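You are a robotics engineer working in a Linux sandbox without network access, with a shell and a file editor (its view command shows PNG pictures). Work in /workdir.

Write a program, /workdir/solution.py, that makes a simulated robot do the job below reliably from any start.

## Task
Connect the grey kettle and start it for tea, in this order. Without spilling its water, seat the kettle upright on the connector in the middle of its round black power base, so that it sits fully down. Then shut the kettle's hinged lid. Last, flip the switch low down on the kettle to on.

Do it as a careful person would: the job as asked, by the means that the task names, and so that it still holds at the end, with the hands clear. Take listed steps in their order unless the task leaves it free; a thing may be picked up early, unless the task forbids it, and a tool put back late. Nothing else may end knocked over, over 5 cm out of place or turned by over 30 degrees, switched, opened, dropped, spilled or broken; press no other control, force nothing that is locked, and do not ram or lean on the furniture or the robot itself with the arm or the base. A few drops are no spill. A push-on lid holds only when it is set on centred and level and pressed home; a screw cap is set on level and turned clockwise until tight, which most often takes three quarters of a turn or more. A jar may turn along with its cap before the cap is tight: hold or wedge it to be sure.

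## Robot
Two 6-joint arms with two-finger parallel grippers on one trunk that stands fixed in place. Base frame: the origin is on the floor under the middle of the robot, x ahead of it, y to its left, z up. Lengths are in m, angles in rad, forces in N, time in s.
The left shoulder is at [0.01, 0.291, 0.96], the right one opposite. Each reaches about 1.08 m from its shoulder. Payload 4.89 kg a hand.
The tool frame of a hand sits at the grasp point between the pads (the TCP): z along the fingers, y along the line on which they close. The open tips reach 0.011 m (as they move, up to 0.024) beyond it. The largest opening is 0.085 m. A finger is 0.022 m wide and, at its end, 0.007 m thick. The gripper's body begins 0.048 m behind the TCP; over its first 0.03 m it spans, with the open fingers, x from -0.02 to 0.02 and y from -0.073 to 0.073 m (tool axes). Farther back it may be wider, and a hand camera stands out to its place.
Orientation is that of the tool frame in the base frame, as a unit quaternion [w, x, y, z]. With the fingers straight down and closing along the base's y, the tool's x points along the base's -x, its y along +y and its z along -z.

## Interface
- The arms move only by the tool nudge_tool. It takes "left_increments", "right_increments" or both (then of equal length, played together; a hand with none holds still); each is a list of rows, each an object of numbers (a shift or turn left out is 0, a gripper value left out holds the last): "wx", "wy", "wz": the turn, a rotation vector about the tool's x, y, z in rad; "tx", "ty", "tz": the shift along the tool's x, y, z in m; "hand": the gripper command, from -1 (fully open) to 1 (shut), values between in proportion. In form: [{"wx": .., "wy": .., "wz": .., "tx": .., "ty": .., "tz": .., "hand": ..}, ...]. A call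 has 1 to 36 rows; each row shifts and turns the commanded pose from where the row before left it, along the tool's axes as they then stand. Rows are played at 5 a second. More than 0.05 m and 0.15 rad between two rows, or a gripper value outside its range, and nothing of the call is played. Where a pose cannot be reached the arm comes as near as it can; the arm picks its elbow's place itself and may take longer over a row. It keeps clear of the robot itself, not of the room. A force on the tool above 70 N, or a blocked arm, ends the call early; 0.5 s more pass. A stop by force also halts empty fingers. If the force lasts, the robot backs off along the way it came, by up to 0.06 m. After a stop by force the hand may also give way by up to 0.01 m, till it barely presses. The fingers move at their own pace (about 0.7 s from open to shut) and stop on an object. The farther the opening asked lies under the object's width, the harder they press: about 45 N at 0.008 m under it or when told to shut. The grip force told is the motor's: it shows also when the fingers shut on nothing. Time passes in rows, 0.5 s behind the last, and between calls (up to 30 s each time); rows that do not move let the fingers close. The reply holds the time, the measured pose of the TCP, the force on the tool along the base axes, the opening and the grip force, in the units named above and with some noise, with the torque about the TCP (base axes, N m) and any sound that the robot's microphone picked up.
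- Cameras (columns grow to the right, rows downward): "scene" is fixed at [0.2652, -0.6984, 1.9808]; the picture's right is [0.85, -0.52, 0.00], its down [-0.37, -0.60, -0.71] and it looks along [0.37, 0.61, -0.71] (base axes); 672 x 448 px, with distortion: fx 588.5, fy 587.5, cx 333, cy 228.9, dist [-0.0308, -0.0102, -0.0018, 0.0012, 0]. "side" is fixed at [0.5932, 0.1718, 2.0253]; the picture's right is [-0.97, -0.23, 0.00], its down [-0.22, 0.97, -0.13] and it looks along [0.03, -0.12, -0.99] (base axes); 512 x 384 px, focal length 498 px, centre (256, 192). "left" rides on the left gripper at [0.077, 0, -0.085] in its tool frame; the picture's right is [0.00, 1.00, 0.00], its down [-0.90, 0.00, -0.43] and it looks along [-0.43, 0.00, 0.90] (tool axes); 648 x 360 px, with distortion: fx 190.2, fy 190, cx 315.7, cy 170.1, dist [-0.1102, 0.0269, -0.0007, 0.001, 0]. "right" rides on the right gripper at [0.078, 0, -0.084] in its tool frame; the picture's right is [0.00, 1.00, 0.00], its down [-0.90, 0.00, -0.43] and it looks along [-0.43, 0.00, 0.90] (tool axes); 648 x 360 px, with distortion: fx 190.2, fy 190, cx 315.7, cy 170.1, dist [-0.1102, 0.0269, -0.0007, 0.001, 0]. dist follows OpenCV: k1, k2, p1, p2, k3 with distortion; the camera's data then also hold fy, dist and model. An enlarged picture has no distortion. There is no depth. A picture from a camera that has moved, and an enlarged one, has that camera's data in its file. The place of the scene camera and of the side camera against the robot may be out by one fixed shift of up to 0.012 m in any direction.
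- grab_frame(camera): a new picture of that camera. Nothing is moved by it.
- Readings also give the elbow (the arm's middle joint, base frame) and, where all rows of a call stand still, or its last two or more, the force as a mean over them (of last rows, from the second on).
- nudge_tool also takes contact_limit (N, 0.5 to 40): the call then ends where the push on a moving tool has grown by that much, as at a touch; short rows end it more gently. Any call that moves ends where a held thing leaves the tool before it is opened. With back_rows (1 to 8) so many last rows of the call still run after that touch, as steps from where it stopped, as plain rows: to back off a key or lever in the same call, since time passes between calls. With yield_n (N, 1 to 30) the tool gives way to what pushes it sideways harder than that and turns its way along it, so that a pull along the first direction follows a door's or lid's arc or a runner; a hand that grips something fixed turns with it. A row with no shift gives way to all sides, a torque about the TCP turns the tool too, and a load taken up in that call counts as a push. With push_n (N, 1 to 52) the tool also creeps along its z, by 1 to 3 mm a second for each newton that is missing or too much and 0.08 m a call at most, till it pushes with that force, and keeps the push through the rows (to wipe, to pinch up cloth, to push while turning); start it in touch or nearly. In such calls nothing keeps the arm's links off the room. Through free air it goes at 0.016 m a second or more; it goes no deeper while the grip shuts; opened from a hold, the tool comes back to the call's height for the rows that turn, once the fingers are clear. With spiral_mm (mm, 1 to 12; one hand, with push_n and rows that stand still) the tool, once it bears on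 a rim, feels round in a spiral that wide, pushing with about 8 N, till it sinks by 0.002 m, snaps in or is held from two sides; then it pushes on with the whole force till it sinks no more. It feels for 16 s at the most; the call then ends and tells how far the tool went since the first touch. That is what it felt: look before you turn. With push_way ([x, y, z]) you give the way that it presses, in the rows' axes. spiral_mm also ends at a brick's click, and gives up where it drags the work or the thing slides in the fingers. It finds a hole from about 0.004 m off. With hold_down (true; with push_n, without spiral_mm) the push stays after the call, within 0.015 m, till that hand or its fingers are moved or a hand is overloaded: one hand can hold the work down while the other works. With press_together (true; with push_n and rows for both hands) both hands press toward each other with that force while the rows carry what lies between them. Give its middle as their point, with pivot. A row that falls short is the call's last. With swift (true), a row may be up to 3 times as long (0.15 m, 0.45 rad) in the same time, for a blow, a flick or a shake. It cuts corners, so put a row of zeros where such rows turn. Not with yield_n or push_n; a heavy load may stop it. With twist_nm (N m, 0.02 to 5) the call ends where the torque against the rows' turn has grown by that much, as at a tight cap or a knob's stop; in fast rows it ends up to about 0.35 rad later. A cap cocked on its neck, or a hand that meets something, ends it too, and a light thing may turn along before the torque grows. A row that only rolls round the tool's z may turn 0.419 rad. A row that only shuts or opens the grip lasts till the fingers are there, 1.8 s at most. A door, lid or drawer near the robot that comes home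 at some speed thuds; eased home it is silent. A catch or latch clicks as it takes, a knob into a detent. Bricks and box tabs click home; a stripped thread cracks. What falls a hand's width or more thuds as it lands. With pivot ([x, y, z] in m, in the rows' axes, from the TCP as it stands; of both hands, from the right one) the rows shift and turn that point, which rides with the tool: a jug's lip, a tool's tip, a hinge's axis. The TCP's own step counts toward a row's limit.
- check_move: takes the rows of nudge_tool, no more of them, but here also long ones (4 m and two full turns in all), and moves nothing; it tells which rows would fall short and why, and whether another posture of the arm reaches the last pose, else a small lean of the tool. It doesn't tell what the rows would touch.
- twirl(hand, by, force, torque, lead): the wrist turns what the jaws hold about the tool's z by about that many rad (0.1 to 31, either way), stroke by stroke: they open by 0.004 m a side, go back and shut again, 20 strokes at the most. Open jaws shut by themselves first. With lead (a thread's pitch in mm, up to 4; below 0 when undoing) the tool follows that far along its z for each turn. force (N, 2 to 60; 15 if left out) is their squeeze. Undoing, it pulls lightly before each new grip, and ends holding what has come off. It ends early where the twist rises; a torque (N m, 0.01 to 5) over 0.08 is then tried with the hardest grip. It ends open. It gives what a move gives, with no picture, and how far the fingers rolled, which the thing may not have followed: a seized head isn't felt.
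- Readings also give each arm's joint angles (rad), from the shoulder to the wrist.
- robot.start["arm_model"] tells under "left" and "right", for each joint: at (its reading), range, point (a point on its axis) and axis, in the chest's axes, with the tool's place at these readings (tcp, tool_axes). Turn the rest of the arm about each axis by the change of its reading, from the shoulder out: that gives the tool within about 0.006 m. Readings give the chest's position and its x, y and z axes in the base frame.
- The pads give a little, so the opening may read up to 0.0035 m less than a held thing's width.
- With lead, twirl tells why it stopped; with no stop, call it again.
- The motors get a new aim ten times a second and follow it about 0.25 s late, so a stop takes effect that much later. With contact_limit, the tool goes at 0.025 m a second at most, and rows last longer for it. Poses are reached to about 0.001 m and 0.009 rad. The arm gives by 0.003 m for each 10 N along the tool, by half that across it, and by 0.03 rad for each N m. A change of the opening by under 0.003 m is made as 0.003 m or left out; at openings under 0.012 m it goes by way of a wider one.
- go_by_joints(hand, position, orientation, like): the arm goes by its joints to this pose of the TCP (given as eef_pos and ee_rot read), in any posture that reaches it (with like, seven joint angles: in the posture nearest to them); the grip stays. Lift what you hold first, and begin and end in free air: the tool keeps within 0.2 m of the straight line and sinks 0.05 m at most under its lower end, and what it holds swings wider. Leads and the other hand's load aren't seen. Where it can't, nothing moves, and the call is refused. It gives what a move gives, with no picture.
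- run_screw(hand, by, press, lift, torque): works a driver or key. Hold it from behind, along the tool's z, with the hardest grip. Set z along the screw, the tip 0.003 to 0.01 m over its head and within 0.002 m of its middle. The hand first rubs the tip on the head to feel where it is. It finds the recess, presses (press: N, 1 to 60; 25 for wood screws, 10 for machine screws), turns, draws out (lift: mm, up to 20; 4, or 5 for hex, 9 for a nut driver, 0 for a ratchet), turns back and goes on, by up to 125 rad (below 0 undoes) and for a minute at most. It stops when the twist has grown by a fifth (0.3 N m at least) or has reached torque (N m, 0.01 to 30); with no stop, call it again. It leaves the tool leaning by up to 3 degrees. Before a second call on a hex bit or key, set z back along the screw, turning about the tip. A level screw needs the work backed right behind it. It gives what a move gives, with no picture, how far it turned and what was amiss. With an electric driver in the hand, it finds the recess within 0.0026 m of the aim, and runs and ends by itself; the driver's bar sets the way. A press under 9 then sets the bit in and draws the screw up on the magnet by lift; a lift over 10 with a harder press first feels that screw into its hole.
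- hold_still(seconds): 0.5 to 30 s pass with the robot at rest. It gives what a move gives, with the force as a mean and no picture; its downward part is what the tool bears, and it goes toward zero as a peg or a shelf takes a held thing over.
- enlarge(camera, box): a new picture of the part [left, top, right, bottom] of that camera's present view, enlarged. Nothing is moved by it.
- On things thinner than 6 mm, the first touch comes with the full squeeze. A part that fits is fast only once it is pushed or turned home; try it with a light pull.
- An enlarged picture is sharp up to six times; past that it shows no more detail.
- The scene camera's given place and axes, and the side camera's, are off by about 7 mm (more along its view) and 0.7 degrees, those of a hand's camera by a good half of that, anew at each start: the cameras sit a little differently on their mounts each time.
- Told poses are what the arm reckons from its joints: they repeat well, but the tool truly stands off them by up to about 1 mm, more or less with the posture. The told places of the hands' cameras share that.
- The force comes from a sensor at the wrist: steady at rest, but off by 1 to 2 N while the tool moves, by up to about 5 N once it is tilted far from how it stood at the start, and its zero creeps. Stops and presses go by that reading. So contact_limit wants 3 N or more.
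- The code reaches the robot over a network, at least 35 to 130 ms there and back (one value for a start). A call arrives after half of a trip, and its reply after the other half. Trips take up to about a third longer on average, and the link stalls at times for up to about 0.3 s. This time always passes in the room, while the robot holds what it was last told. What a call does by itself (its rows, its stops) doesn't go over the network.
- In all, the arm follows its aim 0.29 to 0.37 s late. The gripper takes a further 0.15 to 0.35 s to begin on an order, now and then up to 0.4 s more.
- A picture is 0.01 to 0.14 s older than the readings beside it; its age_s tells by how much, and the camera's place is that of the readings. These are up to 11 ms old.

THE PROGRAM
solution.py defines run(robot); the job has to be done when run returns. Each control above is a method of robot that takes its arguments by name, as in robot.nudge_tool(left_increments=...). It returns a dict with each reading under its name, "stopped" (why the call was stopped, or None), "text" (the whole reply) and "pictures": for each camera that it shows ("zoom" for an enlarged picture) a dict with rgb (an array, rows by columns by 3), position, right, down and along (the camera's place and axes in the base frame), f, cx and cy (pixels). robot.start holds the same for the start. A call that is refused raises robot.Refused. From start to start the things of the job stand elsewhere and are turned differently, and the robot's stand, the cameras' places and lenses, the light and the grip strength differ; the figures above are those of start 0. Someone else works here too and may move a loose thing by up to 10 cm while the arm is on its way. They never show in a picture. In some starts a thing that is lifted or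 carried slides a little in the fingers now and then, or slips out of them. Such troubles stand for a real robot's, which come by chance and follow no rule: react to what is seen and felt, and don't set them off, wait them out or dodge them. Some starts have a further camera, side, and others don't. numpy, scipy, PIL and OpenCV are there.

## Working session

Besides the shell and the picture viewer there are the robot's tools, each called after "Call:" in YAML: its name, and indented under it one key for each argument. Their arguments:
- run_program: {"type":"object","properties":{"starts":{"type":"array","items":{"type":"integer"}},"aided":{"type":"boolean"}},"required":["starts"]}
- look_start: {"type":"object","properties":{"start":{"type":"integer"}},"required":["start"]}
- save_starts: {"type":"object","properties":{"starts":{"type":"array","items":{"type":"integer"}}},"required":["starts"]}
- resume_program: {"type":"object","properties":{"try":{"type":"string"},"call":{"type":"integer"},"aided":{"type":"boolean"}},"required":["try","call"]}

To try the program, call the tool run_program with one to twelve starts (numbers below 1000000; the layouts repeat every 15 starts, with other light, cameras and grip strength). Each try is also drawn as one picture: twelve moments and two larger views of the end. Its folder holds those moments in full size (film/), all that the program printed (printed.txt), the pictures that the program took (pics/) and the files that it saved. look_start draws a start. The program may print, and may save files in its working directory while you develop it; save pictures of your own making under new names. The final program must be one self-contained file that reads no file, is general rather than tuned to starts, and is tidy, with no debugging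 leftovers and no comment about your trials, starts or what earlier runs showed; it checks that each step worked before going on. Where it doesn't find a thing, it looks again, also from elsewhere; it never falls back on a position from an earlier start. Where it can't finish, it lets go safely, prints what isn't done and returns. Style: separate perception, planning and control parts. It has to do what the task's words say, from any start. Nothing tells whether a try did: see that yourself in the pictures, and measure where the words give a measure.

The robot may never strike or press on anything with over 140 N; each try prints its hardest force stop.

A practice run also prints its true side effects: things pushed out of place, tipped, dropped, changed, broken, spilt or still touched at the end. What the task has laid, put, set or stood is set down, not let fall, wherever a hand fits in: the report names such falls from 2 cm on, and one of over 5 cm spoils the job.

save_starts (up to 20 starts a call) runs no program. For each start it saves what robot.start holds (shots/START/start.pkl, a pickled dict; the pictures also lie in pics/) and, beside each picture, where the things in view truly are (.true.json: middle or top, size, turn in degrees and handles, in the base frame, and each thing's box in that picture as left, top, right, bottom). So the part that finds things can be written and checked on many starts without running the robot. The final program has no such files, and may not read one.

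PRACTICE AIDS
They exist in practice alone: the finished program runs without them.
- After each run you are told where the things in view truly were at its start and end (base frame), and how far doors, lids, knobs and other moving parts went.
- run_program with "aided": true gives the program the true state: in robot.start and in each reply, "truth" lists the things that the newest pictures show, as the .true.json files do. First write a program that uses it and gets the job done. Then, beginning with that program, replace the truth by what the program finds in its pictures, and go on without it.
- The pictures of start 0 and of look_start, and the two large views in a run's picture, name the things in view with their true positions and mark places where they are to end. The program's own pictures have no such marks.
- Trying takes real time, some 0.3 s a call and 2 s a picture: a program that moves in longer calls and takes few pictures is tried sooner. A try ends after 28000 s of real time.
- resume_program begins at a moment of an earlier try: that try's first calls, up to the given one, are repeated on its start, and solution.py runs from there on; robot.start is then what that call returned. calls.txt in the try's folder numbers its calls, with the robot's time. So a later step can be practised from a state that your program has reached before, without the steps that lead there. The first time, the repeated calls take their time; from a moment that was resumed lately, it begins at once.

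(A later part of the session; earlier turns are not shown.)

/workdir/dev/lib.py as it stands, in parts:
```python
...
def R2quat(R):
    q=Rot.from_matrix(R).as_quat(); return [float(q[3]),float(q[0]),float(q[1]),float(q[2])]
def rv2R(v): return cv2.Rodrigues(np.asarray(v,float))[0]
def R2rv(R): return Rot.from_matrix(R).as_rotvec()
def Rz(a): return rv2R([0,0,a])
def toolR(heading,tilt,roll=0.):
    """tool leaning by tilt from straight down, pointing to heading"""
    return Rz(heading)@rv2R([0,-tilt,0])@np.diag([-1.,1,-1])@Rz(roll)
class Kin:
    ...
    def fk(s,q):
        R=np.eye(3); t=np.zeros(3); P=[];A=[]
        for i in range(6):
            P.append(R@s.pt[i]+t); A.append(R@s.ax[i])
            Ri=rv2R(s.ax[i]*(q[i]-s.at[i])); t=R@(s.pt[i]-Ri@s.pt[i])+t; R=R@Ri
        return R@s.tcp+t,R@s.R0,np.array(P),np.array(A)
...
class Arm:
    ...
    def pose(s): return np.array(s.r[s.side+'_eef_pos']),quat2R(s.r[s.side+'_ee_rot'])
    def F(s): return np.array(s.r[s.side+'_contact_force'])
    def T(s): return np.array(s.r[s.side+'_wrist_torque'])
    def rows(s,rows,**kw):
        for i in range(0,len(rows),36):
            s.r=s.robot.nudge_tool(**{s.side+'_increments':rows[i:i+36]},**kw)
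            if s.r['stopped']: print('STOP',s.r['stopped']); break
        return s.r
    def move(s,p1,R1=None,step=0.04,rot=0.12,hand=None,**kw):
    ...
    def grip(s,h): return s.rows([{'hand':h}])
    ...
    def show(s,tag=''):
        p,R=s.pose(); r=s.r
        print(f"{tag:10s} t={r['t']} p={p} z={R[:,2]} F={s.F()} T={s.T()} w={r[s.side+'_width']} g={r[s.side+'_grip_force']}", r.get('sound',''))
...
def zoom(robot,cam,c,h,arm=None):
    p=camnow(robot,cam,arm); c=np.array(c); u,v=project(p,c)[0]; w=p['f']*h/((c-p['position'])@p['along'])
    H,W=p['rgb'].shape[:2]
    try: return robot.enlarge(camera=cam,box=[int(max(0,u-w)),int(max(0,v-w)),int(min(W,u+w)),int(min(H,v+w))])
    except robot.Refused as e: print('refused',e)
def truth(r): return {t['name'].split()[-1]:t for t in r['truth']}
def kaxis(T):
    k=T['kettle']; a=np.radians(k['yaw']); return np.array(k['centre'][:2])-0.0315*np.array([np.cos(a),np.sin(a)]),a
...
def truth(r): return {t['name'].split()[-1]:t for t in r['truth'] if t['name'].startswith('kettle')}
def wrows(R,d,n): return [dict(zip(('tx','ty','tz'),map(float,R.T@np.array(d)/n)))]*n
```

Call:
run_program:
  starts: [11,26,41,56,71,86,101,116]
  aided: true

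```text
start 11: the program ran to its end; ended at 114 s after 66 calls; force stops 0; side effects: none; picture: runs/010_start11/film.png
truly, at the start (base frame, m): kettle middle [0.484, 0.008, 0.998], turned 179.0 degrees; kettle base middle [0.74, 0.217, 0.911], turned -94.0 degrees; kettle lid middle [0.462, 0.007, 1.156], turned to 82.0 degrees (shut 0.0, open 82.0); kettle switch middle [0.462, 0.105, 0.922], turned to 0.0 degrees (shut 0.0, open 14.0)
truly, at the end (base frame, m): kettle middle [0.485, 0.008, 0.998], turned 178.0 degrees; kettle base middle [0.74, 0.217, 0.911], turned -94.0 degrees; kettle lid middle [0.463, 0.009, 1.156], turned to 81.9 degrees (shut 0.0, open 82.0); kettle switch middle [0.464, 0.106, 0.922], turned to 0.0 degrees (shut 0.0, open 14.0); sandwich press lid middle [0.793, -0.06, 0.993], turned to -0.0 degrees (shut 0.0, open 100.0)
truly, parts that move: kettle lid turns from 0 (shut) to 82 (open) degrees: 82 at the start, 80.9 to 82 on the way, 81.9 at the end; kettle switch turns from 0 (shut) to 14 (open) degrees: 0 at the start, 0 to 0 on the way, 0 at the end; sandwich press lid turns from 0 (shut) to 100 (open) degrees: -0 at the start, -0 to -0 on the way, -0 at the end; toaster browning dial turns from 0 (shut) to 250 (open) degrees: 100 at the start, 100 to 100 on the way, 100 at the end
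g27 lid 81.8 1d 16mm 0.8Nm w23.7|1d 36mm 0.9Nm w23.7|1d 37mm 0.8Nm w23.7|1d 36mm 0.8Nm w23.7|1d 66mm 0.8Nm w23.7|1d 36mm 0.8Nm w23.7
g27 lid 81.8 3d 11mm 0.8Nm w23.7|3d 32mm 0.8Nm w23.7|3d 32mm 0.8Nm w23.7|3d 31mm 0.9Nm w23.7|3d 61mm 0.8Nm w23.7|3d 31mm 0.9Nm w23.7
g27 lid 81.7 3d 10mm 0.7Nm w23.9|3d 32mm 0.8Nm w23.9|3d 33mm 0.8Nm w23.9|3d 32mm 0.8Nm w23.9|3d 61mm 0.8Nm w23.9|3d 32mm 0.8Nm w23.9
g27 lid 81.6 2d 16mm 0.8Nm w23.7|2d 36mm 0.8Nm w23.7|2d 35mm 0.8Nm w23.7|9d 15mm 0.8Nm w23.2|9d 46mm 0.7Nm w23.2|9d 15mm 0.7Nm w23.2

start 26: the program ran to its end; ended at 134 s after 66 calls; force stops 0; side effects: spilled 7 ml or g; something was spilt; picture: runs/010_start26/film.png
truly, at the start (base frame, m): kettle middle [0.484, 0.008, 0.998], turned 179.0 degrees; kettle base middle [0.74, 0.217, 0.911], turned -94.0 degrees; kettle lid middle [0.462, 0.007, 1.156], turned to 82.0 degrees (shut 0.0, open 82.0); kettle switch middle [0.462, 0.105, 0.922], turned to 0.0 degrees (shut 0.0, open 14.0)
truly, at the end (base frame, m): kettle middle [0.417, -0.004, 1.001], turned -131.0 degrees; kettle base middle [0.74, 0.217, 0.911], turned -94.0 degrees; kettle lid middle [0.438, 0.019, 1.104], turned to 2.9 degrees (shut 0.0, open 82.0); kettle switch middle [0.328, 0.04, 0.925], turned to -0.0 degrees (shut 0.0, open 14.0); sandwich press switch middle [0.679, -0.17, 0.928], turned to -7.0 degrees (shut -7.0, open 7.0); sandwich press lid middle [0.793, -0.06, 0.993], turned to -0.0 degrees (shut 0.0, open 100.0); sandwich press middle [0.816, -0.06, 0.934], turned -90.0 degrees
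truly, parts that move: kettle lid turns from 0 (shut) to 82 (open) degrees: 82 at the start, 2.8 to 82 on the way, 2.9 at the end; kettle switch turns from 0 (shut) to 14 (open) degrees: 0 at the start, 0 to 0.1 on the way, -0 at the end; sandwich press switch turns from -7 (shut) to 7 (open) degrees: -7 at the start, -7 to -7 on the way, -7 at the end; sandwich press lid turns from 0 (shut) to 100 (open) degrees: -0 at the start, -0 to -0 on the way, -0 at the end; toaster browning dial turns from 0 (shut) to 250 (open) degrees: 100 at the start, 100 to 100 on the way, 100 at the end; kitchen scale tare button slides from 0 (shut) to 2 (open) mm: -0 at the start, -0 to -0 on the way, -0 at the end
g20 lid 81.8 0d 0mm 0.0Nm w23.6|0d 0mm 0.1Nm w24.0|2d -1mm 0.0Nm w24.0|1d -1mm 0.0Nm w24.0|15d -2mm 0.1Nm w24.0|1d 0mm 0.0Nm w24.0
STOP stopped in row 3 (left hand): the force on the tool changed by as much as was asked; the commanded pose now lies on the row's line, as far along as the tool got
g20 lid 81.5 1d 16mm 0.9Nm w23.1|6d 0mm 0.3Nm w24.0|6d -4mm 0.3Nm w24.0|6d -3mm 0.2Nm w24.0|23d -1mm 0.3Nm w24.0|22d -4mm -0.5Nm w24.0
STOP stopped in row 2 (left hand): the force on the tool changed by as much as was asked; the commanded pose now lies on the row's line, as far along as the tool got
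STOP stopped in row 4 (left hand): the force on the tool changed by as much as was asked; the commanded pose now lies on the row's line, as far along as the tool got
g20 lid 2.9 7d -1mm 0.3Nm w23.1|16d -1mm 0.3Nm w23.1|17d -8mm 0.1Nm w23.6|16d -7mm 0.1Nm w24.0|31d 3mm 0.3Nm w23.1|30d -5mm 0.0Nm w23.1
STOP stopped in row 3 (left hand): the force on the tool changed by as much as was asked; the commanded pose now lies on the row's line, as far along as the tool got
g20 lid 2.9 7d -1mm 0.2Nm w23.6|15d -3mm 0.2Nm w23.6|18d -9mm 0.1Nm w23.6|21d -13mm 0.1Nm w24.8|33d -2mm 0.3Nm w23.6|32d -5mm -0.1Nm w23.1
STOP stopped in row 3 (left hand): the force on the tool changed by as much as was asked; the commanded pose now lies on the row's line, as far along as the tool got

start 41: the program ran to its end; ended at 115 s after 66 calls; force stops 0; side effects: none; picture: runs/010_start41/film.png
truly, at the start (base frame, m): kettle middle [0.484, 0.008, 0.998], turned 179.0 degrees; kettle base middle [0.74, 0.217, 0.911], turned -94.0 degrees; kettle lid middle [0.462, 0.007, 1.156], turned to 82.0 degrees (shut 0.0, open 82.0); kettle switch middle [0.462, 0.105, 0.922], turned to 0.0 degrees (shut 0.0, open 14.0)
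truly, at the end (base frame, m): kettle middle [0.482, 0.008, 0.998], turned 178.0 degrees; kettle base middle [0.74, 0.217, 0.911], turned -94.0 degrees; kettle lid middle [0.46, 0.009, 1.156], turned to 81.8 degrees (shut 0.0, open 82.0); kettle switch middle [0.462, 0.106, 0.922], turned to 0.0 degrees (shut 0.0, open 14.0); sandwich press switch middle [0.679, -0.17, 0.928], turned to -7.0 degrees (shut -7.0, open 7.0); sandwich press lid middle [0.793, -0.06, 0.993], turned to -0.0 degrees (shut 0.0, open 100.0)
truly, parts that move: kettle lid turns from 0 (shut) to 82 (open) degrees: 82 at the start, 80.7 to 82 on the way, 81.8 at the end; kettle switch turns from 0 (shut) to 14 (open) degrees: 0 at the start, 0 to 0 on the way, 0 at the end; sandwich press switch turns from -7 (shut) to 7 (open) degrees: -7 at the start, -7 to -7 on the way, -7 at the end; sandwich press lid turns from 0 (shut) to 100 (open) degrees: -0 at the start, -0 to -0 on the way, -0 at the end; toaster browning dial turns from 0 (shut) to 250 (open) degrees: 100 at the start, 100 to 100 on the way, 100 at the end
g32 lid 81.9 1d 17mm 0.7Nm w23.6|1d 38mm 0.7Nm w23.6|1d 38mm 0.7Nm w23.6|1d 37mm 0.8Nm w23.6|1d 67mm 0.8Nm w23.6|1d 38mm 0.8Nm w23.6
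g31 lid 81.8 1d 16mm 0.7Nm w23.6|0d 38mm 0.8Nm w23.6|1d 38mm 0.8Nm w23.6|1d 38mm 0.8Nm w23.6|1d 68mm 0.8Nm w23.6|1d 38mm 0.8Nm w23.6
g31 lid 81.8 1d 15mm 0.7Nm w23.6|1d 35mm 0.8Nm w23.6|1d 36mm 0.8Nm w23.6|1d 35mm 0.8Nm w23.6|1d 65mm 0.7Nm w23.6|1d 36mm 0.8Nm w23.6
g31 lid 81.7 5d 2mm 0.7Nm w24.0|4d 28mm 0.7Nm w24.0|4d 30mm 0.7Nm w24.0|4d 29mm 0.7Nm w24.0|4d 59mm 0.7Nm w24.0|4d 29mm 0.8Nm w24.0

start 56: the program ran to its end; ended at 112 s after 66 calls; force stops 0; side effects: none; picture: runs/010_start56/film.png
truly, at the start (base frame, m): kettle middle [0.484, 0.008, 0.998], turned 179.0 degrees; kettle base middle [0.74, 0.217, 0.911], turned -94.0 degrees; kettle lid middle [0.462, 0.007, 1.156], turned to 82.0 degrees (shut 0.0, open 82.0); kettle switch middle [0.462, 0.105, 0.922], turned to 0.0 degrees (shut 0.0, open 14.0)
truly, at the end (base frame, m): kettle middle [0.483, 0.008, 0.998], turned 179.0 degrees; kettle base middle [0.74, 0.217, 0.911], turned -94.0 degrees; kettle lid middle [0.462, 0.007, 1.156], turned to 81.7 degrees (shut 0.0, open 82.0); kettle switch middle [0.46, 0.104, 0.922], turned to 0.0 degrees (shut 0.0, open 14.0); sandwich press lid middle [0.793, -0.06, 0.993], turned to -0.0 degrees (shut 0.0, open 100.0)
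truly, parts that move: kettle lid turns from 0 (shut) to 82 (open) degrees: 82 at the start, 80.4 to 82 on the way, 81.7 at the end; kettle switch turns from 0 (shut) to 14 (open) degrees: 0 at the start, 0 to 0 on the way, 0 at the end; sandwich press lid turns from 0 (shut) to 100 (open) degrees: -0 at the start, -0 to -0 on the way, -0 at the end; toaster browning dial turns from 0 (shut) to 250 (open) degrees: 100 at the start, 100 to 100 on the way, 100 at the end
g34 lid 81.9 1d 16mm 0.7Nm w24.0|1d 37mm 0.8Nm w24.0|1d 38mm 0.8Nm w24.0|1d 37mm 0.8Nm w24.0|1d 67mm 0.8Nm w24.0|1d 37mm 0.8Nm w24.0
g33 lid 81.8 1d 16mm 0.7Nm w24.0|1d 37mm 0.8Nm w24.0|1d 38mm 0.7Nm w24.0|1d 36mm 0.8Nm w24.0|1d 67mm 0.8Nm w24.0|1d 36mm 0.8Nm w24.0
g34 lid 81.8 3d 12mm 0.6Nm w24.0|2d 34mm 0.7Nm w24.0|2d 34mm 0.7Nm w24.0|2d 33mm 0.7Nm w24.0|2d 63mm 0.7Nm w24.0|2d 33mm 0.7Nm w24.0
g34 lid 81.8 3d 12mm 0.6Nm w23.6|2d 32mm 0.7Nm w23.6|2d 33mm 0.7Nm w23.6|2d 32mm 0.8Nm w23.6|2d 62mm 0.7Nm w23.6|2d 32mm 0.7Nm w23.6

start 71: the program ran to its end; ended at 117 s after 66 calls; force stops 0; side effects: none; picture: runs/010_start71/film.png
truly, at the start (base frame, m): kettle middle [0.484, 0.008, 0.998], turned 179.0 degrees; kettle base middle [0.74, 0.217, 0.911], turned -94.0 degrees; kettle lid middle [0.462, 0.008, 1.156], turned to 82.0 degrees (shut 0.0, open 82.0); kettle switch middle [0.462, 0.105, 0.922], turned to 0.0 degrees (shut 0.0, open 14.0)
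truly, at the end (base frame, m): kettle middle [0.481, 0.007, 0.998], turned -179.0 degrees; kettle base middle [0.74, 0.217, 0.911], turned -94.0 degrees; kettle lid middle [0.46, 0.006, 1.156], turned to 81.9 degrees (shut 0.0, open 82.0); kettle switch middle [0.456, 0.103, 0.922], turned to 0.0 degrees (shut 0.0, open 14.0); sandwich press switch middle [0.679, -0.17, 0.928], turned to -7.0 degrees (shut -7.0, open 7.0); sandwich press lid middle [0.793, -0.06, 0.993], turned to -0.0 degrees (shut 0.0, open 100.0)
truly, parts that move: kettle lid turns from 0 (shut) to 82 (open) degrees: 82 at the start, 80.8 to 82 on the way, 81.9 at the end; kettle switch turns from 0 (shut) to 14 (open) degrees: 0 at the start, 0 to 0 on the way, 0 at the end; sandwich press switch turns from -7 (shut) to 7 (open) degrees: -7 at the start, -7 to -7 on the way, -7 at the end; sandwich press lid turns from 0 (shut) to 100 (open) degrees: -0 at the start, -0 to -0 on the way, -0 at the end; toaster browning dial turns from 0 (shut) to 250 (open) degrees: 100 at the start, 100 to 100 on the way, 100 at the end
g24 lid 81.8 3d 11mm 0.7Nm w23.1|4d 27mm 0.7Nm w23.1|7d 21mm 0.6Nm w23.1|7d 20mm 0.7Nm w23.1|7d 50mm 0.6Nm w23.1|8d 19mm 0.7Nm w23.1
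g25 lid 81.8 3d 12mm 0.7Nm w23.1|2d 33mm 0.8Nm w23.1|2d 33mm 0.8Nm w23.1|3d 32mm 0.7Nm w23.1|3d 62mm 0.7Nm w23.1|3d 30mm 0.8Nm w23.1
g25 lid 81.8 4d 9mm 0.7Nm w23.1|4d 29mm 0.7Nm w23.1|4d 28mm 0.7Nm w23.1|4d 28mm 0.8Nm w23.1|4d 57mm 0.8Nm w23.1|5d 25mm 0.8Nm w23.1
g25 lid 81.8 4d 9mm 0.7Nm w23.1|4d 28mm 0.7Nm w23.1|5d 25mm 0.7Nm w23.1|6d 24mm 0.7Nm w23.1|6d 53mm 0.7Nm w23.1|6d 22mm 0.7Nm w23.1

start 86: the program ran to its end; ended at 123 s after 66 calls; force stops 0; side effects: none; picture: runs/010_start86/film.png
truly, at the start (base frame, m): kettle middle [0.484, 0.008, 0.998], turned 179.0 degrees; kettle base middle [0.74, 0.217, 0.911], turned -94.0 degrees; kettle lid middle [0.462, 0.008, 1.156], turned to 82.0 degrees (shut 0.0, open 82.0); kettle switch middle [0.462, 0.105, 0.922], turned to 0.0 degrees (shut 0.0, open 14.0)
truly, at the end (base frame, m): kettle middle [0.483, 0.008, 0.998], turned 179.0 degrees; kettle base middle [0.74, 0.217, 0.911], turned -94.0 degrees; kettle lid middle [0.461, 0.008, 1.156], turned to 82.0 degrees (shut 0.0, open 82.0); kettle switch middle [0.46, 0.105, 0.922], turned to 0.0 degrees (shut 0.0, open 14.0); sandwich press lid middle [0.793, -0.06, 0.993], turned to -0.0 degrees (shut 0.0, open 100.0)
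truly, parts that move: kettle lid turns from 0 (shut) to 82 (open) degrees: 82 at the start, 80.3 to 82 on the way, 82 at the end; kettle switch turns from 0 (shut) to 14 (open) degrees: 0 at the start, 0 to 0 on the way, 0 at the end; sandwich press lid turns from 0 (shut) to 100 (open) degrees: -0 at the start, -0 to -0 on the way, -0 at the end; toaster browning dial turns from 0 (shut) to 250 (open) degrees: 100 at the start, 100 to 100 on the way, 100 at the end
g33 lid 81.9 1d 17mm 0.8Nm w23.6|1d 37mm 0.9Nm w23.6|1d 38mm 0.9Nm w23.6|1d 37mm 0.9Nm w23.6|1d 67mm 0.9Nm w23.6|1d 38mm 0.9Nm w23.6
g33 lid 81.8 3d 10mm 0.8Nm w24.0|3d 30mm 0.8Nm w24.0|3d 31mm 0.8Nm w24.0|3d 31mm 0.9Nm w24.0|3d 61mm 0.8Nm w24.0|3d 31mm 0.8Nm w24.0
g33 lid 81.8 1d 18mm 0.8Nm w24.0|1d 37mm 0.9Nm w24.0|1d 38mm 0.8Nm w24.0|1d 37mm 0.9Nm w24.0|1d 67mm 0.8Nm w24.0|1d 37mm 0.9Nm w24.0
g33 lid 81.7 3d 12mm 0.8Nm w23.6|3d 32mm 0.8Nm w23.6|3d 33mm 0.8Nm w23.6|3d 32mm 0.8Nm w23.6|3d 62mm 0.8Nm w23.6|3d 32mm 0.8Nm w23.6

start 101: the program ran to its end; ended at 113 s after 62 calls; force stops 0; side effects: none; picture: runs/010_start101/film.png
truly, at the start (base frame, m): kettle middle [0.484, 0.008, 0.998], turned 179.0 degrees; kettle base middle [0.74, 0.217, 0.911], turned -94.0 degrees; kettle lid middle [0.462, 0.008, 1.156], turned to 82.0 degrees (shut 0.0, open 82.0); kettle switch middle [0.462, 0.105, 0.922], turned to 0.0 degrees (shut 0.0, open 14.0)
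truly, at the end (base frame, m): kettle middle [0.483, 0.005, 0.998], turned -179.0 degrees; kettle base middle [0.74, 0.217, 0.911], turned -94.0 degrees; kettle lid middle [0.511, 0.004, 1.102], turned to 2.9 degrees (shut 0.0, open 82.0); kettle switch middle [0.458, 0.101, 0.922], turned to 0.0 degrees (shut 0.0, open 14.0); sandwich press lid middle [0.793, -0.06, 0.993], turned to -0.0 degrees (shut 0.0, open 100.0)
truly, parts that move: kettle lid turns from 0 (shut) to 82 (open) degrees: 82 at the start, 2.9 to 82 on the way, 2.9 at the end; kettle switch turns from 0 (shut) to 14 (open) degrees: 0 at the start, 0 to 0 on the way, 0 at the end; sandwich press lid turns from 0 (shut) to 100 (open) degrees: -0 at the start, -0 to -0 on the way, -0 at the end; toaster browning dial turns from 0 (shut) to 250 (open) degrees: 100 at the start, 100 to 100 on the way, 100 at the end
STOP stopped in row 4 (left hand): the held thing left the tool; the commanded pose is now the measured one
opped in row 4 (left hand): the held thing left the tool; the commanded pose is now the measured one
g23 lid 2.9 1d 16mm 0.6Nm w23.5|0d 0mm -0.2Nm w22.7|0d 0mm -0.2Nm w21.3|0d 0mm -0.2Nm w17.9|0d 0mm -0.2Nm w0.0
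g28 lid 2.9 2d 14mm 0.7Nm w23.5|2d 34mm 0.8Nm w23.5|2d 33mm 0.7Nm w23.5|2d 35mm 0.8Nm w23.5|2d 64mm 0.7Nm w23.5|2d 35mm 0.7Nm w23.5
g28 lid 2.9 2d 14mm 0.7Nm w23.5|2d 35mm 0.8Nm w23.5|2d 34mm 0.7Nm w23.5|2d 35mm 0.7Nm w23.5|2d 65mm 0.7Nm w23.5|2d 35mm 0.8Nm w23.5
g29 lid 2.9 4d 5mm 0.7Nm w23.5|3d 32mm 0.7Nm w23.5|3d 32mm 0.7Nm w23.5|14d 2mm 0.4Nm w23.2|14d 33mm 0.4Nm w23.2|14d 3mm 0.5Nm w23.2

start 116: the program ran to its end; ended at 124 s after 66 calls; force stops 0; side effects: none; picture: runs/010_start116/film.png
truly, at the start (base frame, m): kettle middle [0.484, 0.008, 0.998], turned 179.0 degrees; kettle base middle [0.74, 0.217, 0.911], turned -94.0 degrees; kettle lid middle [0.462, 0.007, 1.156], turned to 82.0 degrees (shut 0.0, open 82.0); kettle switch middle [0.462, 0.105, 0.922], turned to 0.0 degrees (shut 0.0, open 14.0)
truly, at the end (base frame, m): kettle middle [0.481, 0.008, 0.998], turned 180.0 degrees; kettle base middle [0.74, 0.217, 0.911], turned -94.0 degrees; kettle lid middle [0.459, 0.007, 1.156], turned to 81.9 degrees (shut 0.0, open 82.0); kettle switch middle [0.458, 0.104, 0.922], turned to 0.0 degrees (shut 0.0, open 14.0); sandwich press switch middle [0.679, -0.17, 0.928], turned to -7.0 degrees (shut -7.0, open 7.0); sandwich press lid middle [0.793, -0.06, 0.993], turned to -0.0 degrees (shut 0.0, open 100.0)
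truly, parts that move: kettle lid turns from 0 (shut) to 82 (open) degrees: 82 at the start, 81.2 to 82 on the way, 81.9 at the end; kettle switch turns from 0 (shut) to 14 (open) degrees: 0 at the start, 0 to 0 on the way, 0 at the end; sandwich press switch turns from -7 (shut) to 7 (open) degrees: -7 at the start, -7 to -7 on the way, -7 at the end; sandwich press lid turns from 0 (shut) to 100 (open) degrees: -0 at the start, -0 to -0 on the way, -0 at the end; toaster browning dial turns from 0 (shut) to 250 (open) degrees: 100 at the start, 100 to 100 on the way, 100 at the end
g24 lid 81.7 5d 5mm 0.7Nm w23.2|5d 24mm 0.7Nm w23.2|7d 21mm 0.7Nm w23.2|9d 16mm 0.7Nm w23.2|9d 45mm 0.7Nm w23.2|9d 15mm 0.7Nm w23.2
g24 lid 81.7 7d 0mm 0.7Nm w23.6|6d 23mm 0.8Nm w23.2|6d 24mm 0.8Nm w23.2|6d 22mm 0.8Nm w23.2|6d 53mm 0.7Nm w23.2|6d 22mm 0.7Nm w23.2
g24 lid 81.4 7d -1mm 0.6Nm w23.2|7d 19mm 0.7Nm w23.2|17d -3mm 0.2Nm w23.2|16d -5mm -0.0Nm w23.2|23d 14mm 0.3Nm w23.2|23d -4mm 0.1Nm w23.2
g24 lid 81.7 4d 8mm 0.8Nm w23.6|4d 28mm 0.7Nm w23.6|4d 28mm 0.7Nm w23.6|4d 27mm 0.7Nm w23.6|5d 56mm 0.7Nm w23.2|5d 25mm 0.7Nm w23.2
```

```bash
cd /workdir/dev; cat >> lib.py <<'E'
def ik2(kin,p,R,flip):
    """closed form; returns q or None, and key points"""
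    P,A=kin.pt,kin.ax; B=P[0]; up=np.array([0,0,1.])
    n0=A[1]; u0=np.cross(n0,up); z0=kin.R0[:,2]
    W0=P[5]+z0*((P[4]-P[5])@z0); L6=(kin.tcp-W0)@z0; d4=(W0-B)@n0; d5=(W0-P[3])@A[4]
    pl=lambda X,u:complex((X-B)@u,X[2]-P[1][2])
    e0=pl(P[2],u0); w0=pl(P[3],u0); l1,l2=abs(e0),abs(w0-e0)
    W=p-L6*R[:,2]; d=W-B; rho=np.hypot(d[0],d[1])
    if rho<=abs(d4): return None
    a=np.arctan2(d[1],d[0])-np.arcsin(d4/rho); u=np.array([np.cos(a),np.sin(a),0]); n=np.cross(up,u)
    c=np.cross(n,R[:,2]); s5=np.linalg.norm(c); w2=c/s5*np.sign(np.cross(n0,z0)@A[4])*(-1 if flip else 1)
    w=pl(W-d5*w2,u); k=(l1*l1+abs(w)**2-l2*l2)/(2*l1*abs(w))
    if abs(k)>1: return None
    e=l1*w/abs(w)*np.exp(1j*np.arccos(k)); q=kin.at.copy()
    ang=lambda a_,b_,ax:np.arctan2(np.cross(a_,b_)@ax,a_@b_-(a_@ax)*(b_@ax))
    q[0]+=ang(u0,u,A[0]); d1=-np.angle(e/e0); d2=-np.angle((w-e)/(w0-e0))
    q[1]+=d1; q[2]+=d2-d1
    q[3]+=-np.angle(complex(w2@u,w2[2])/complex(A[4]@u0,A[4][2]))*np.sign(A[3]@n0)-d2*np.sign(A[3]@n0)
    for j,col in ((4,2),(5,0)):
        _,Rq,_,Aq=kin.fk(q); q[j]+=ang(Rq[:,col],R[:,col],Aq[j])
    mid=kin.lim.mean(1); q=(q-mid+np.pi)%(2*np.pi)-np.pi+mid
    return q
def q7(q): return [float(x) for x in np.insert(q,2,0)]
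def hookpose(ax,psi,r0,z0,alpha,depth,beta=0,gamma=0,floor=0.9):
    e=np.array([np.cos(psi),np.sin(psi),0]); up=np.array([0,0,1.]); t=np.cross(up,e)
    x=np.cos(alpha)*e+np.sin(alpha)*up; R=Rz(gamma)@rv2R(-e*beta)@np.c_[x,np.cross(t,x),t]
    return np.r_[ax,floor+z0]+r0*e+depth*R[:,2],R
def hand(D): return 1-2*D/0.0852
def path(arm,poses,**kw):
    p0,R0=poses[0]; rows=[]
    for p,R in poses[1:]:
        rows.append(dict(zip(('tx','ty','tz','wx','wy','wz'),map(float,np.r_[R0.T@(p-p0),R2rv(R0.T@R)])))); p0,R0=p,R
    return arm.rows(rows,**kw)
E
python3 -c "
from lib import *
s=pickle.load(open('../shots/11/start.pkl','rb'))
for side in('left','right'):
  k=Kin(s,side)
  for flip in(0,1):
    for p,R in [(np.array([0.4,0.1,1.3]),toolR(0,0.)),hookpose([0.515,0.007],np.radians(-140),0.1215,0.131,0.76,0),hookpose([0.515,0.007],np.radians(-140),0.1215,0.131,0.76,-0.08),hookpose([1.05,0.24],np.radians(-130),0.1215,0.151,0.76,0)]:
        q=ik2(k,p,R,flip)
        if q is None: print(None); continue
        f=k.fk(q); print(side,flip,q,np.abs(f[0]-p).max().round(4),np.abs(f[1]-R).max().round(4),f[2][3])
k=Kin(s,'left'); R=toolR(-1.33,0.98); print(R[:,2]); print(k.fk(ik2(k,np.array([0.4462,0.262,1.1139]),R,0))[2])
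"
```

```text
left 0 [ 0.4641 -0.0283  1.1868  1.1584  1.5708  0.4641] 0.0001 0.0 [0.3674 0.2583 1.5421]
left 0 [0.6054 0.6053 2.2742 4.4502 1.3037 2.3307] 0.0001 0.0 [0.3386 0.2187 0.931 ]
left 0 [0.5246 0.5537 2.5042 4.6285 1.223  2.3307] 0.0001 0.0 [0.2785 0.2855 0.931 ]
left 0 [-0.0229  1.1211  0.9672  3.6589  0.8499  2.3307] 0.0001 0.0 [0.7836 0.4294 0.951 ]
left 1 [ 0.4641  0.5516  0.4234  4.1165 -1.5708 -2.6774] 0.0001 0.0 [0.5463 0.1687 1.5421]
left 1 [ 0.6054  0.1016  2.1672  0.6979 -1.3037 -0.8109] 0.0001 0.0 [0.3386 0.2187 1.131 ]
left 1 [ 0.5246 -0.104   2.3725  0.6976 -1.223  -0.8109] 0.0001 0.0 [0.2785 0.2855 1.131 ]
left 1 [-0.0229  0.9169  0.8274  0.1733 -0.8499 -0.8109] 0.0001 0.0 [0.7836 0.4294 1.1511]
right 0 [0.7746 0.3952 0.6703 1.0655 1.5709 0.7743] 0.0001 0.0 [ 0.4173 -0.0607  1.5421]
right 0 [0.9665 0.535  1.5555 0.5198 2.8736 0.8107] 0.0001 0.0 [0.3708 0.0421 1.1311]
right 0 [1.0972 0.6263 1.4026 0.4583 2.7429 0.8107] 0.0001 0.0 [0.3279 0.1177 1.1311]
None
None
right 1 [ 0.9665  0.846   1.6407  4.0576 -2.8735 -2.3309] 0.0 0.0 [0.3708 0.0422 0.931 ]
right 1 [ 1.0972  0.9122  1.4885  3.9715 -2.7428 -2.3309] 0.0 0.0 [0.3279 0.1177 0.931 ]
None
[ 0.1981 -0.8065 -0.557 ]
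[[ 0.0602  0.42    0.9601]
 [ 0.1282  0.2999  0.9601]
 [-0.0815  0.3318  1.351 ]
 [ 0.255   0.5221  1.2861]
 [ 0.3175  0.4115  1.2861]
 [ 0.4181  0.3765  1.193 ]]
```

```bash
cd /workdir/dev; cat > e2.py <<'E'
def run(robot):
    L=Arm(robot,'left'); Rr=Arm(robot,'right'); T=truth(robot.start); rad=np.radians
    Rr.move([0.3,-0.4,1.35]); L.r=Rr.r
    K=lambda:truth(robot.grab_frame(camera='scene'))
    L.move([0.33,0.05,1.3]); ax,yaw=kaxis(T)
    pin=lambda a,up=0:(np.r_[ax,0.9+0.172+up]+0.118*np.array([np.cos(a),np.sin(a),0]),toolR(a+np.pi,rad(18)))
    g,R=pin(yaw); L.move(g-0.07*R[:,2],R,hand=-0.3); L.move(g,R,step=0.02); L.grip(1)
    path(L,[pin(a) for a in np.linspace(yaw,rad(225),12)]); L.show('turned'); L.grip(-0.3); L.rows([{'tz':-0.04}]*2); T=K(); print('turn',ax,kaxis(T))
    ax,yaw=kaxis(T); p,R=hookpose(ax,yaw,0.1215,0.115,rad(50),-0.08)
    L.move([0.36,0.05,1.3],toolR(0,0))
    L.r=robot.go_by_joints(hand='left',position=list(map(float,p+[0,0,0.15])),orientation=R2quat(R),like=q7(ik2(L.kin,p+[0,0,0.15],R,1))); print(L.r['text'][:60].replace('\n',';'),L.r['left_joint angles'])
    for D,al,beta in [(0.062,44,0),(0.062,44,0),(0.062,44,15),(0.07,40,0)]:
        ax,yaw=kaxis(T); hp=lambda z,a,d:hookpose(ax,yaw,0.1215,z,rad(a),d,rad(beta)); out=[]
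        L.move(*hp(0.115,50,-0.07),hand=-1); L.move(*hp(0.115,50,0.006),step=0.02); L.grip(hand(D)); L.move(*hp(0.125,al,0.006),step=0.004,rot=0.03); R=hp(0,al,0)[1]
        def rec():
            T=truth(L.r); out.append(f"{T['kettle']['tilt']}d {T['kettle']['foot_top_z'][0]*1e3-900:.0f}mm y{T['kettle']['yaw']:.0f} {L.F()[2]:.0f}N w{L.r['left_width']*1e3:.1f} g{L.r['left_grip_force']:.0f}"+(' '+str(L.r['sound']) if 'sound' in L.r else '')); return T
        rec()
        for d,n in [([0,0,0.02],4),([0,0,0.025],4),([0,0.1,0],15),([0,-0.1,0],15),([0,0,0.03],4),([0,0,-0.03],4)]:
            L.rows(wrows(R,d,n)); T=rec()
            if L.r['stopped']: break
        if D==0.07: zoom(robot,'side',L.pose()[0],0.2); zoom(robot,'scene',L.pose()[0],0.2); robot.grab_frame(camera='left')
        print(D,al,beta,'lid',T.get('lid',{}).get('now'),'|'.join(out))
        L.move(*hp(0.125,al,0.006),step=0.005,contact_limit=25); L.move(*hp(0.115,50,0.006),step=0.004,rot=0.03); L.grip(-1); L.move(*hp(0.115,50,-0.07),step=0.02); T=K()
E
cat lib.py e2.py > ../solution.py
```

```text
(no output)
```

Call:
run_program:
  starts: [26,101]
  aided: true

```text
start 26: the program ran to its end; ended at 136 s after 74 calls; force stops 0; side effects: none; picture: runs/011_start26/film.png
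truly, at the start (base frame, m): kettle middle [0.484, 0.008, 0.998], turned 179.0 degrees; kettle base middle [0.74, 0.217, 0.911], turned -94.0 degrees; kettle lid middle [0.462, 0.007, 1.156], turned to 82.0 degrees (shut 0.0, open 82.0); kettle switch middle [0.462, 0.105, 0.922], turned to 0.0 degrees (shut 0.0, open 14.0)
truly, at the end (base frame, m): kettle middle [0.507, -0.015, 0.998], turned -140.0 degrees; kettle base middle [0.74, 0.217, 0.911], turned -94.0 degrees; kettle lid middle [0.491, -0.029, 1.156], turned to 81.8 degrees (shut 0.0, open 82.0); kettle switch middle [0.426, 0.044, 0.922], turned to 0.0 degrees (shut 0.0, open 14.0); sandwich press switch middle [0.679, -0.17, 0.928], turned to -7.0 degrees (shut -7.0, open 7.0); sandwich press lid middle [0.793, -0.06, 0.993], turned to -0.0 degrees (shut 0.0, open 100.0); top drawer middle [0.576, -0.32, 0.778], slid to 0.0 (shut 0.0, open 0.475); sandwich press middle [0.816, -0.06, 0.934], turned -90.0 degrees
truly, parts that move: kettle lid turns from 0 (shut) to 82 (open) degrees: 82 at the start, 81.7 to 82 on the way, 81.8 at the end; kettle switch turns from 0 (shut) to 14 (open) degrees: 0 at the start, 0 to 0 on the way, 0 at the end; sandwich press switch turns from -7 (shut) to 7 (open) degrees: -7 at the start, -7 to -7 on the way, -7 at the end; sandwich press lid turns from 0 (shut) to 100 (open) degrees: -0 at the start, -0 to -0 on the way, -0 at the end; kitchen scale tare button slides from 0 (shut) to 2 (open) mm: -0 at the start, -0 to -0 on the way, -0 at the end; top drawer slides from 0 (shut) to 475 (open) mm: 0 at the start, 0 to 0 on the way, 0 at the end
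turned     t=12.6 p=[ 0.4328 -0.0758  1.0697] z=[ 0.2187  0.2218 -0.9503] F=[2.9 0.2 0. ] T=[ 0.21  0.52 -0.27] w=0.0248 g=19.8 
turn [0.5155 0.0075] (array([ 0.5235, -0.0012]), np.float64(-2.4609142453120048))
t: 22.2;left_eef_pos: [0.3791, -0.0155, 1.1649];left_ee_rot: [0.506, -0.265, 0.0, 2.108, 0.276, -1.18, -0.698]
0.062 44 0 lid 81.8 0d 0mm y-141 -5N w62.7 g2|2d 6mm y-141 -18N w62.7 g1|2d 31mm y-141 -18N w62.7 g1|2d 31mm y-141 -18N w62.7 g1|2d 30mm y-142 -18N w62.7 g1|2d 61mm y-141 -18N w62.7 g2|2d 31mm y-141 -18N w62.7 g2
0.062 44 0 lid 81.8 0d 0mm y-141 -5N w62.4 g1|3d 6mm y-141 -18N w62.1 g0|3d 31mm y-141 -18N w62.1 g0|3d 31mm y-140 -18N w62.1 g0|3d 31mm y-141 -18N w62.1 g0|3d 60mm y-141 -18N w62.1 g0|3d 31mm y-140 -18N w62.1 g0
0.062 44 15 lid 81.8 0d 0mm y-140 -6N w63.2 g2|2d 6mm y-140 -18N w62.4 g0|2d 30mm y-140 -17N w62.4 g0|3d 30mm y-140 -17N w62.4 g0|3d 31mm y-140 -18N w62.4 g1|3d 60mm y-140 -18N w62.4 g1|3d 30mm y-140 -17N w62.4 g0
0.07 40 0 lid 81.8 0d 0mm y-140 -7N w70.4 g1|2d 10mm y-140 -18N w70.4 g1|2d 35mm y-140 -18N w70.4 g0|2d 35mm y-139 -18N w70.4 g1|2d 35mm y-140 -18N w70.4 g0|2d 65mm y-140 -18N w70.4 g1|2d 35mm y-140 -18N w70.4 g1

start 101: the program ran to its end; ended at 129 s after 74 calls; force stops 0; side effects: none; picture: runs/011_start101/film.png
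truly, at the start (base frame, m): kettle middle [0.484, 0.008, 0.998], turned 179.0 degrees; kettle base middle [0.74, 0.217, 0.911], turned -94.0 degrees; kettle lid middle [0.462, 0.008, 1.156], turned to 82.0 degrees (shut 0.0, open 82.0); kettle switch middle [0.462, 0.105, 0.922], turned to 0.0 degrees (shut 0.0, open 14.0)
truly, at the end (base frame, m): kettle middle [0.504, -0.014, 0.998], turned -136.0 degrees; kettle base middle [0.74, 0.217, 0.911], turned -94.0 degrees; kettle lid middle [0.488, -0.03, 1.156], turned to 81.9 degrees (shut 0.0, open 82.0); kettle switch middle [0.419, 0.038, 0.922], turned to 0.0 degrees (shut 0.0, open 14.0); sandwich press switch middle [0.679, -0.17, 0.928], turned to -7.0 degrees (shut -7.0, open 7.0); sandwich press lid middle [0.793, -0.06, 0.993], turned to -0.0 degrees (shut 0.0, open 100.0); top drawer middle [0.576, -0.32, 0.778], slid to 0.0 (shut 0.0, open 0.475); sandwich press middle [0.816, -0.06, 0.934], turned -90.0 degrees
truly, parts that move: kettle lid turns from 0 (shut) to 82 (open) degrees: 82 at the start, 81.7 to 82 on the way, 81.9 at the end; kettle switch turns from 0 (shut) to 14 (open) degrees: 0 at the start, 0 to 0 on the way, 0 at the end; sandwich press lid turns from 0 (shut) to 100 (open) degrees: -0 at the start, -0 to -0 on the way, -0 at the end; kitchen scale tare button slides from 0 (shut) to 2 (open) mm: -0 at the start, -0 to -0 on the way, -0 at the end; top drawer slides from 0 (shut) to 475 (open) mm: 0 at the start, 0 to 0 on the way, 0 at the end; sandwich press switch turns from -7 (shut) to 7 (open) degrees: -7 at the start, -7 to -7 on the way, -7 at the end
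turned     t=11.8 p=[ 0.433  -0.0756  1.0704] z=[ 0.2105  0.2253 -0.9513] F=[ 1.4  1.8 -0.6] T=[ 0.36  0.34 -0.27] w=0.0241 g=28.6 
turn [0.5155 0.0075] (array([0.5194, 0.0031]), np.float64(-2.4085543677521746))
t: 21.1;left_eef_pos: [0.3753, -0.0183, 1.1648];left_ee_rot: [0.574, -0.258, 0.0, 2.105, 0.279, -1.307, -0.698]
0.062 44 0 lid 81.9 0d 0mm y-138 -2N w62.4 g0|3d 6mm y-138 -16N w62.4 g0|2d 31mm y-138 -16N w62.4 g1|3d 31mm y-137 -16N w62.4 g1|3d 30mm y-138 -16N w62.7 g1|3d 60mm y-138 -16N w62.7 g1|3d 30mm y-137 -15N w62.7 g1
0.062 44 0 lid 81.8 0d 0mm y-138 -3N w62.7 g1|3d 6mm y-138 -16N w62.7 g1|3d 31mm y-138 -16N w62.7 g1|3d 31mm y-137 -15N w62.7 g1|3d 31mm y-138 -15N w62.7 g1|3d 61mm y-138 -15N w62.7 g2|3d 31mm y-137 -15N w62.7 g2
0.062 44 15 lid 81.8 0d 0mm y-136 -3N w62.7 g2|3d 6mm y-136 -16N w62.4 g0|3d 31mm y-136 -16N w62.4 g0|3d 32mm y-136 -15N w62.4 g0|3d 31mm y-136 -15N w62.4 g0|3d 61mm y-136 -16N w62.4 g0|3d 31mm y-136 -15N w62.4 g1
0.07 40 0 lid 81.8 0d 0mm y-136 -4N w70.8 g1|2d 10mm y-136 -16N w70.8 g1|2d 35mm y-136 -16N w70.8 g1|2d 36mm y-135 -16N w70.8 g2|2d 35mm y-136 -15N w70.8 g1|2d 65mm y-135 -16N w70.8 g2|2d 35mm y-136 -15N w70.8 g1
```

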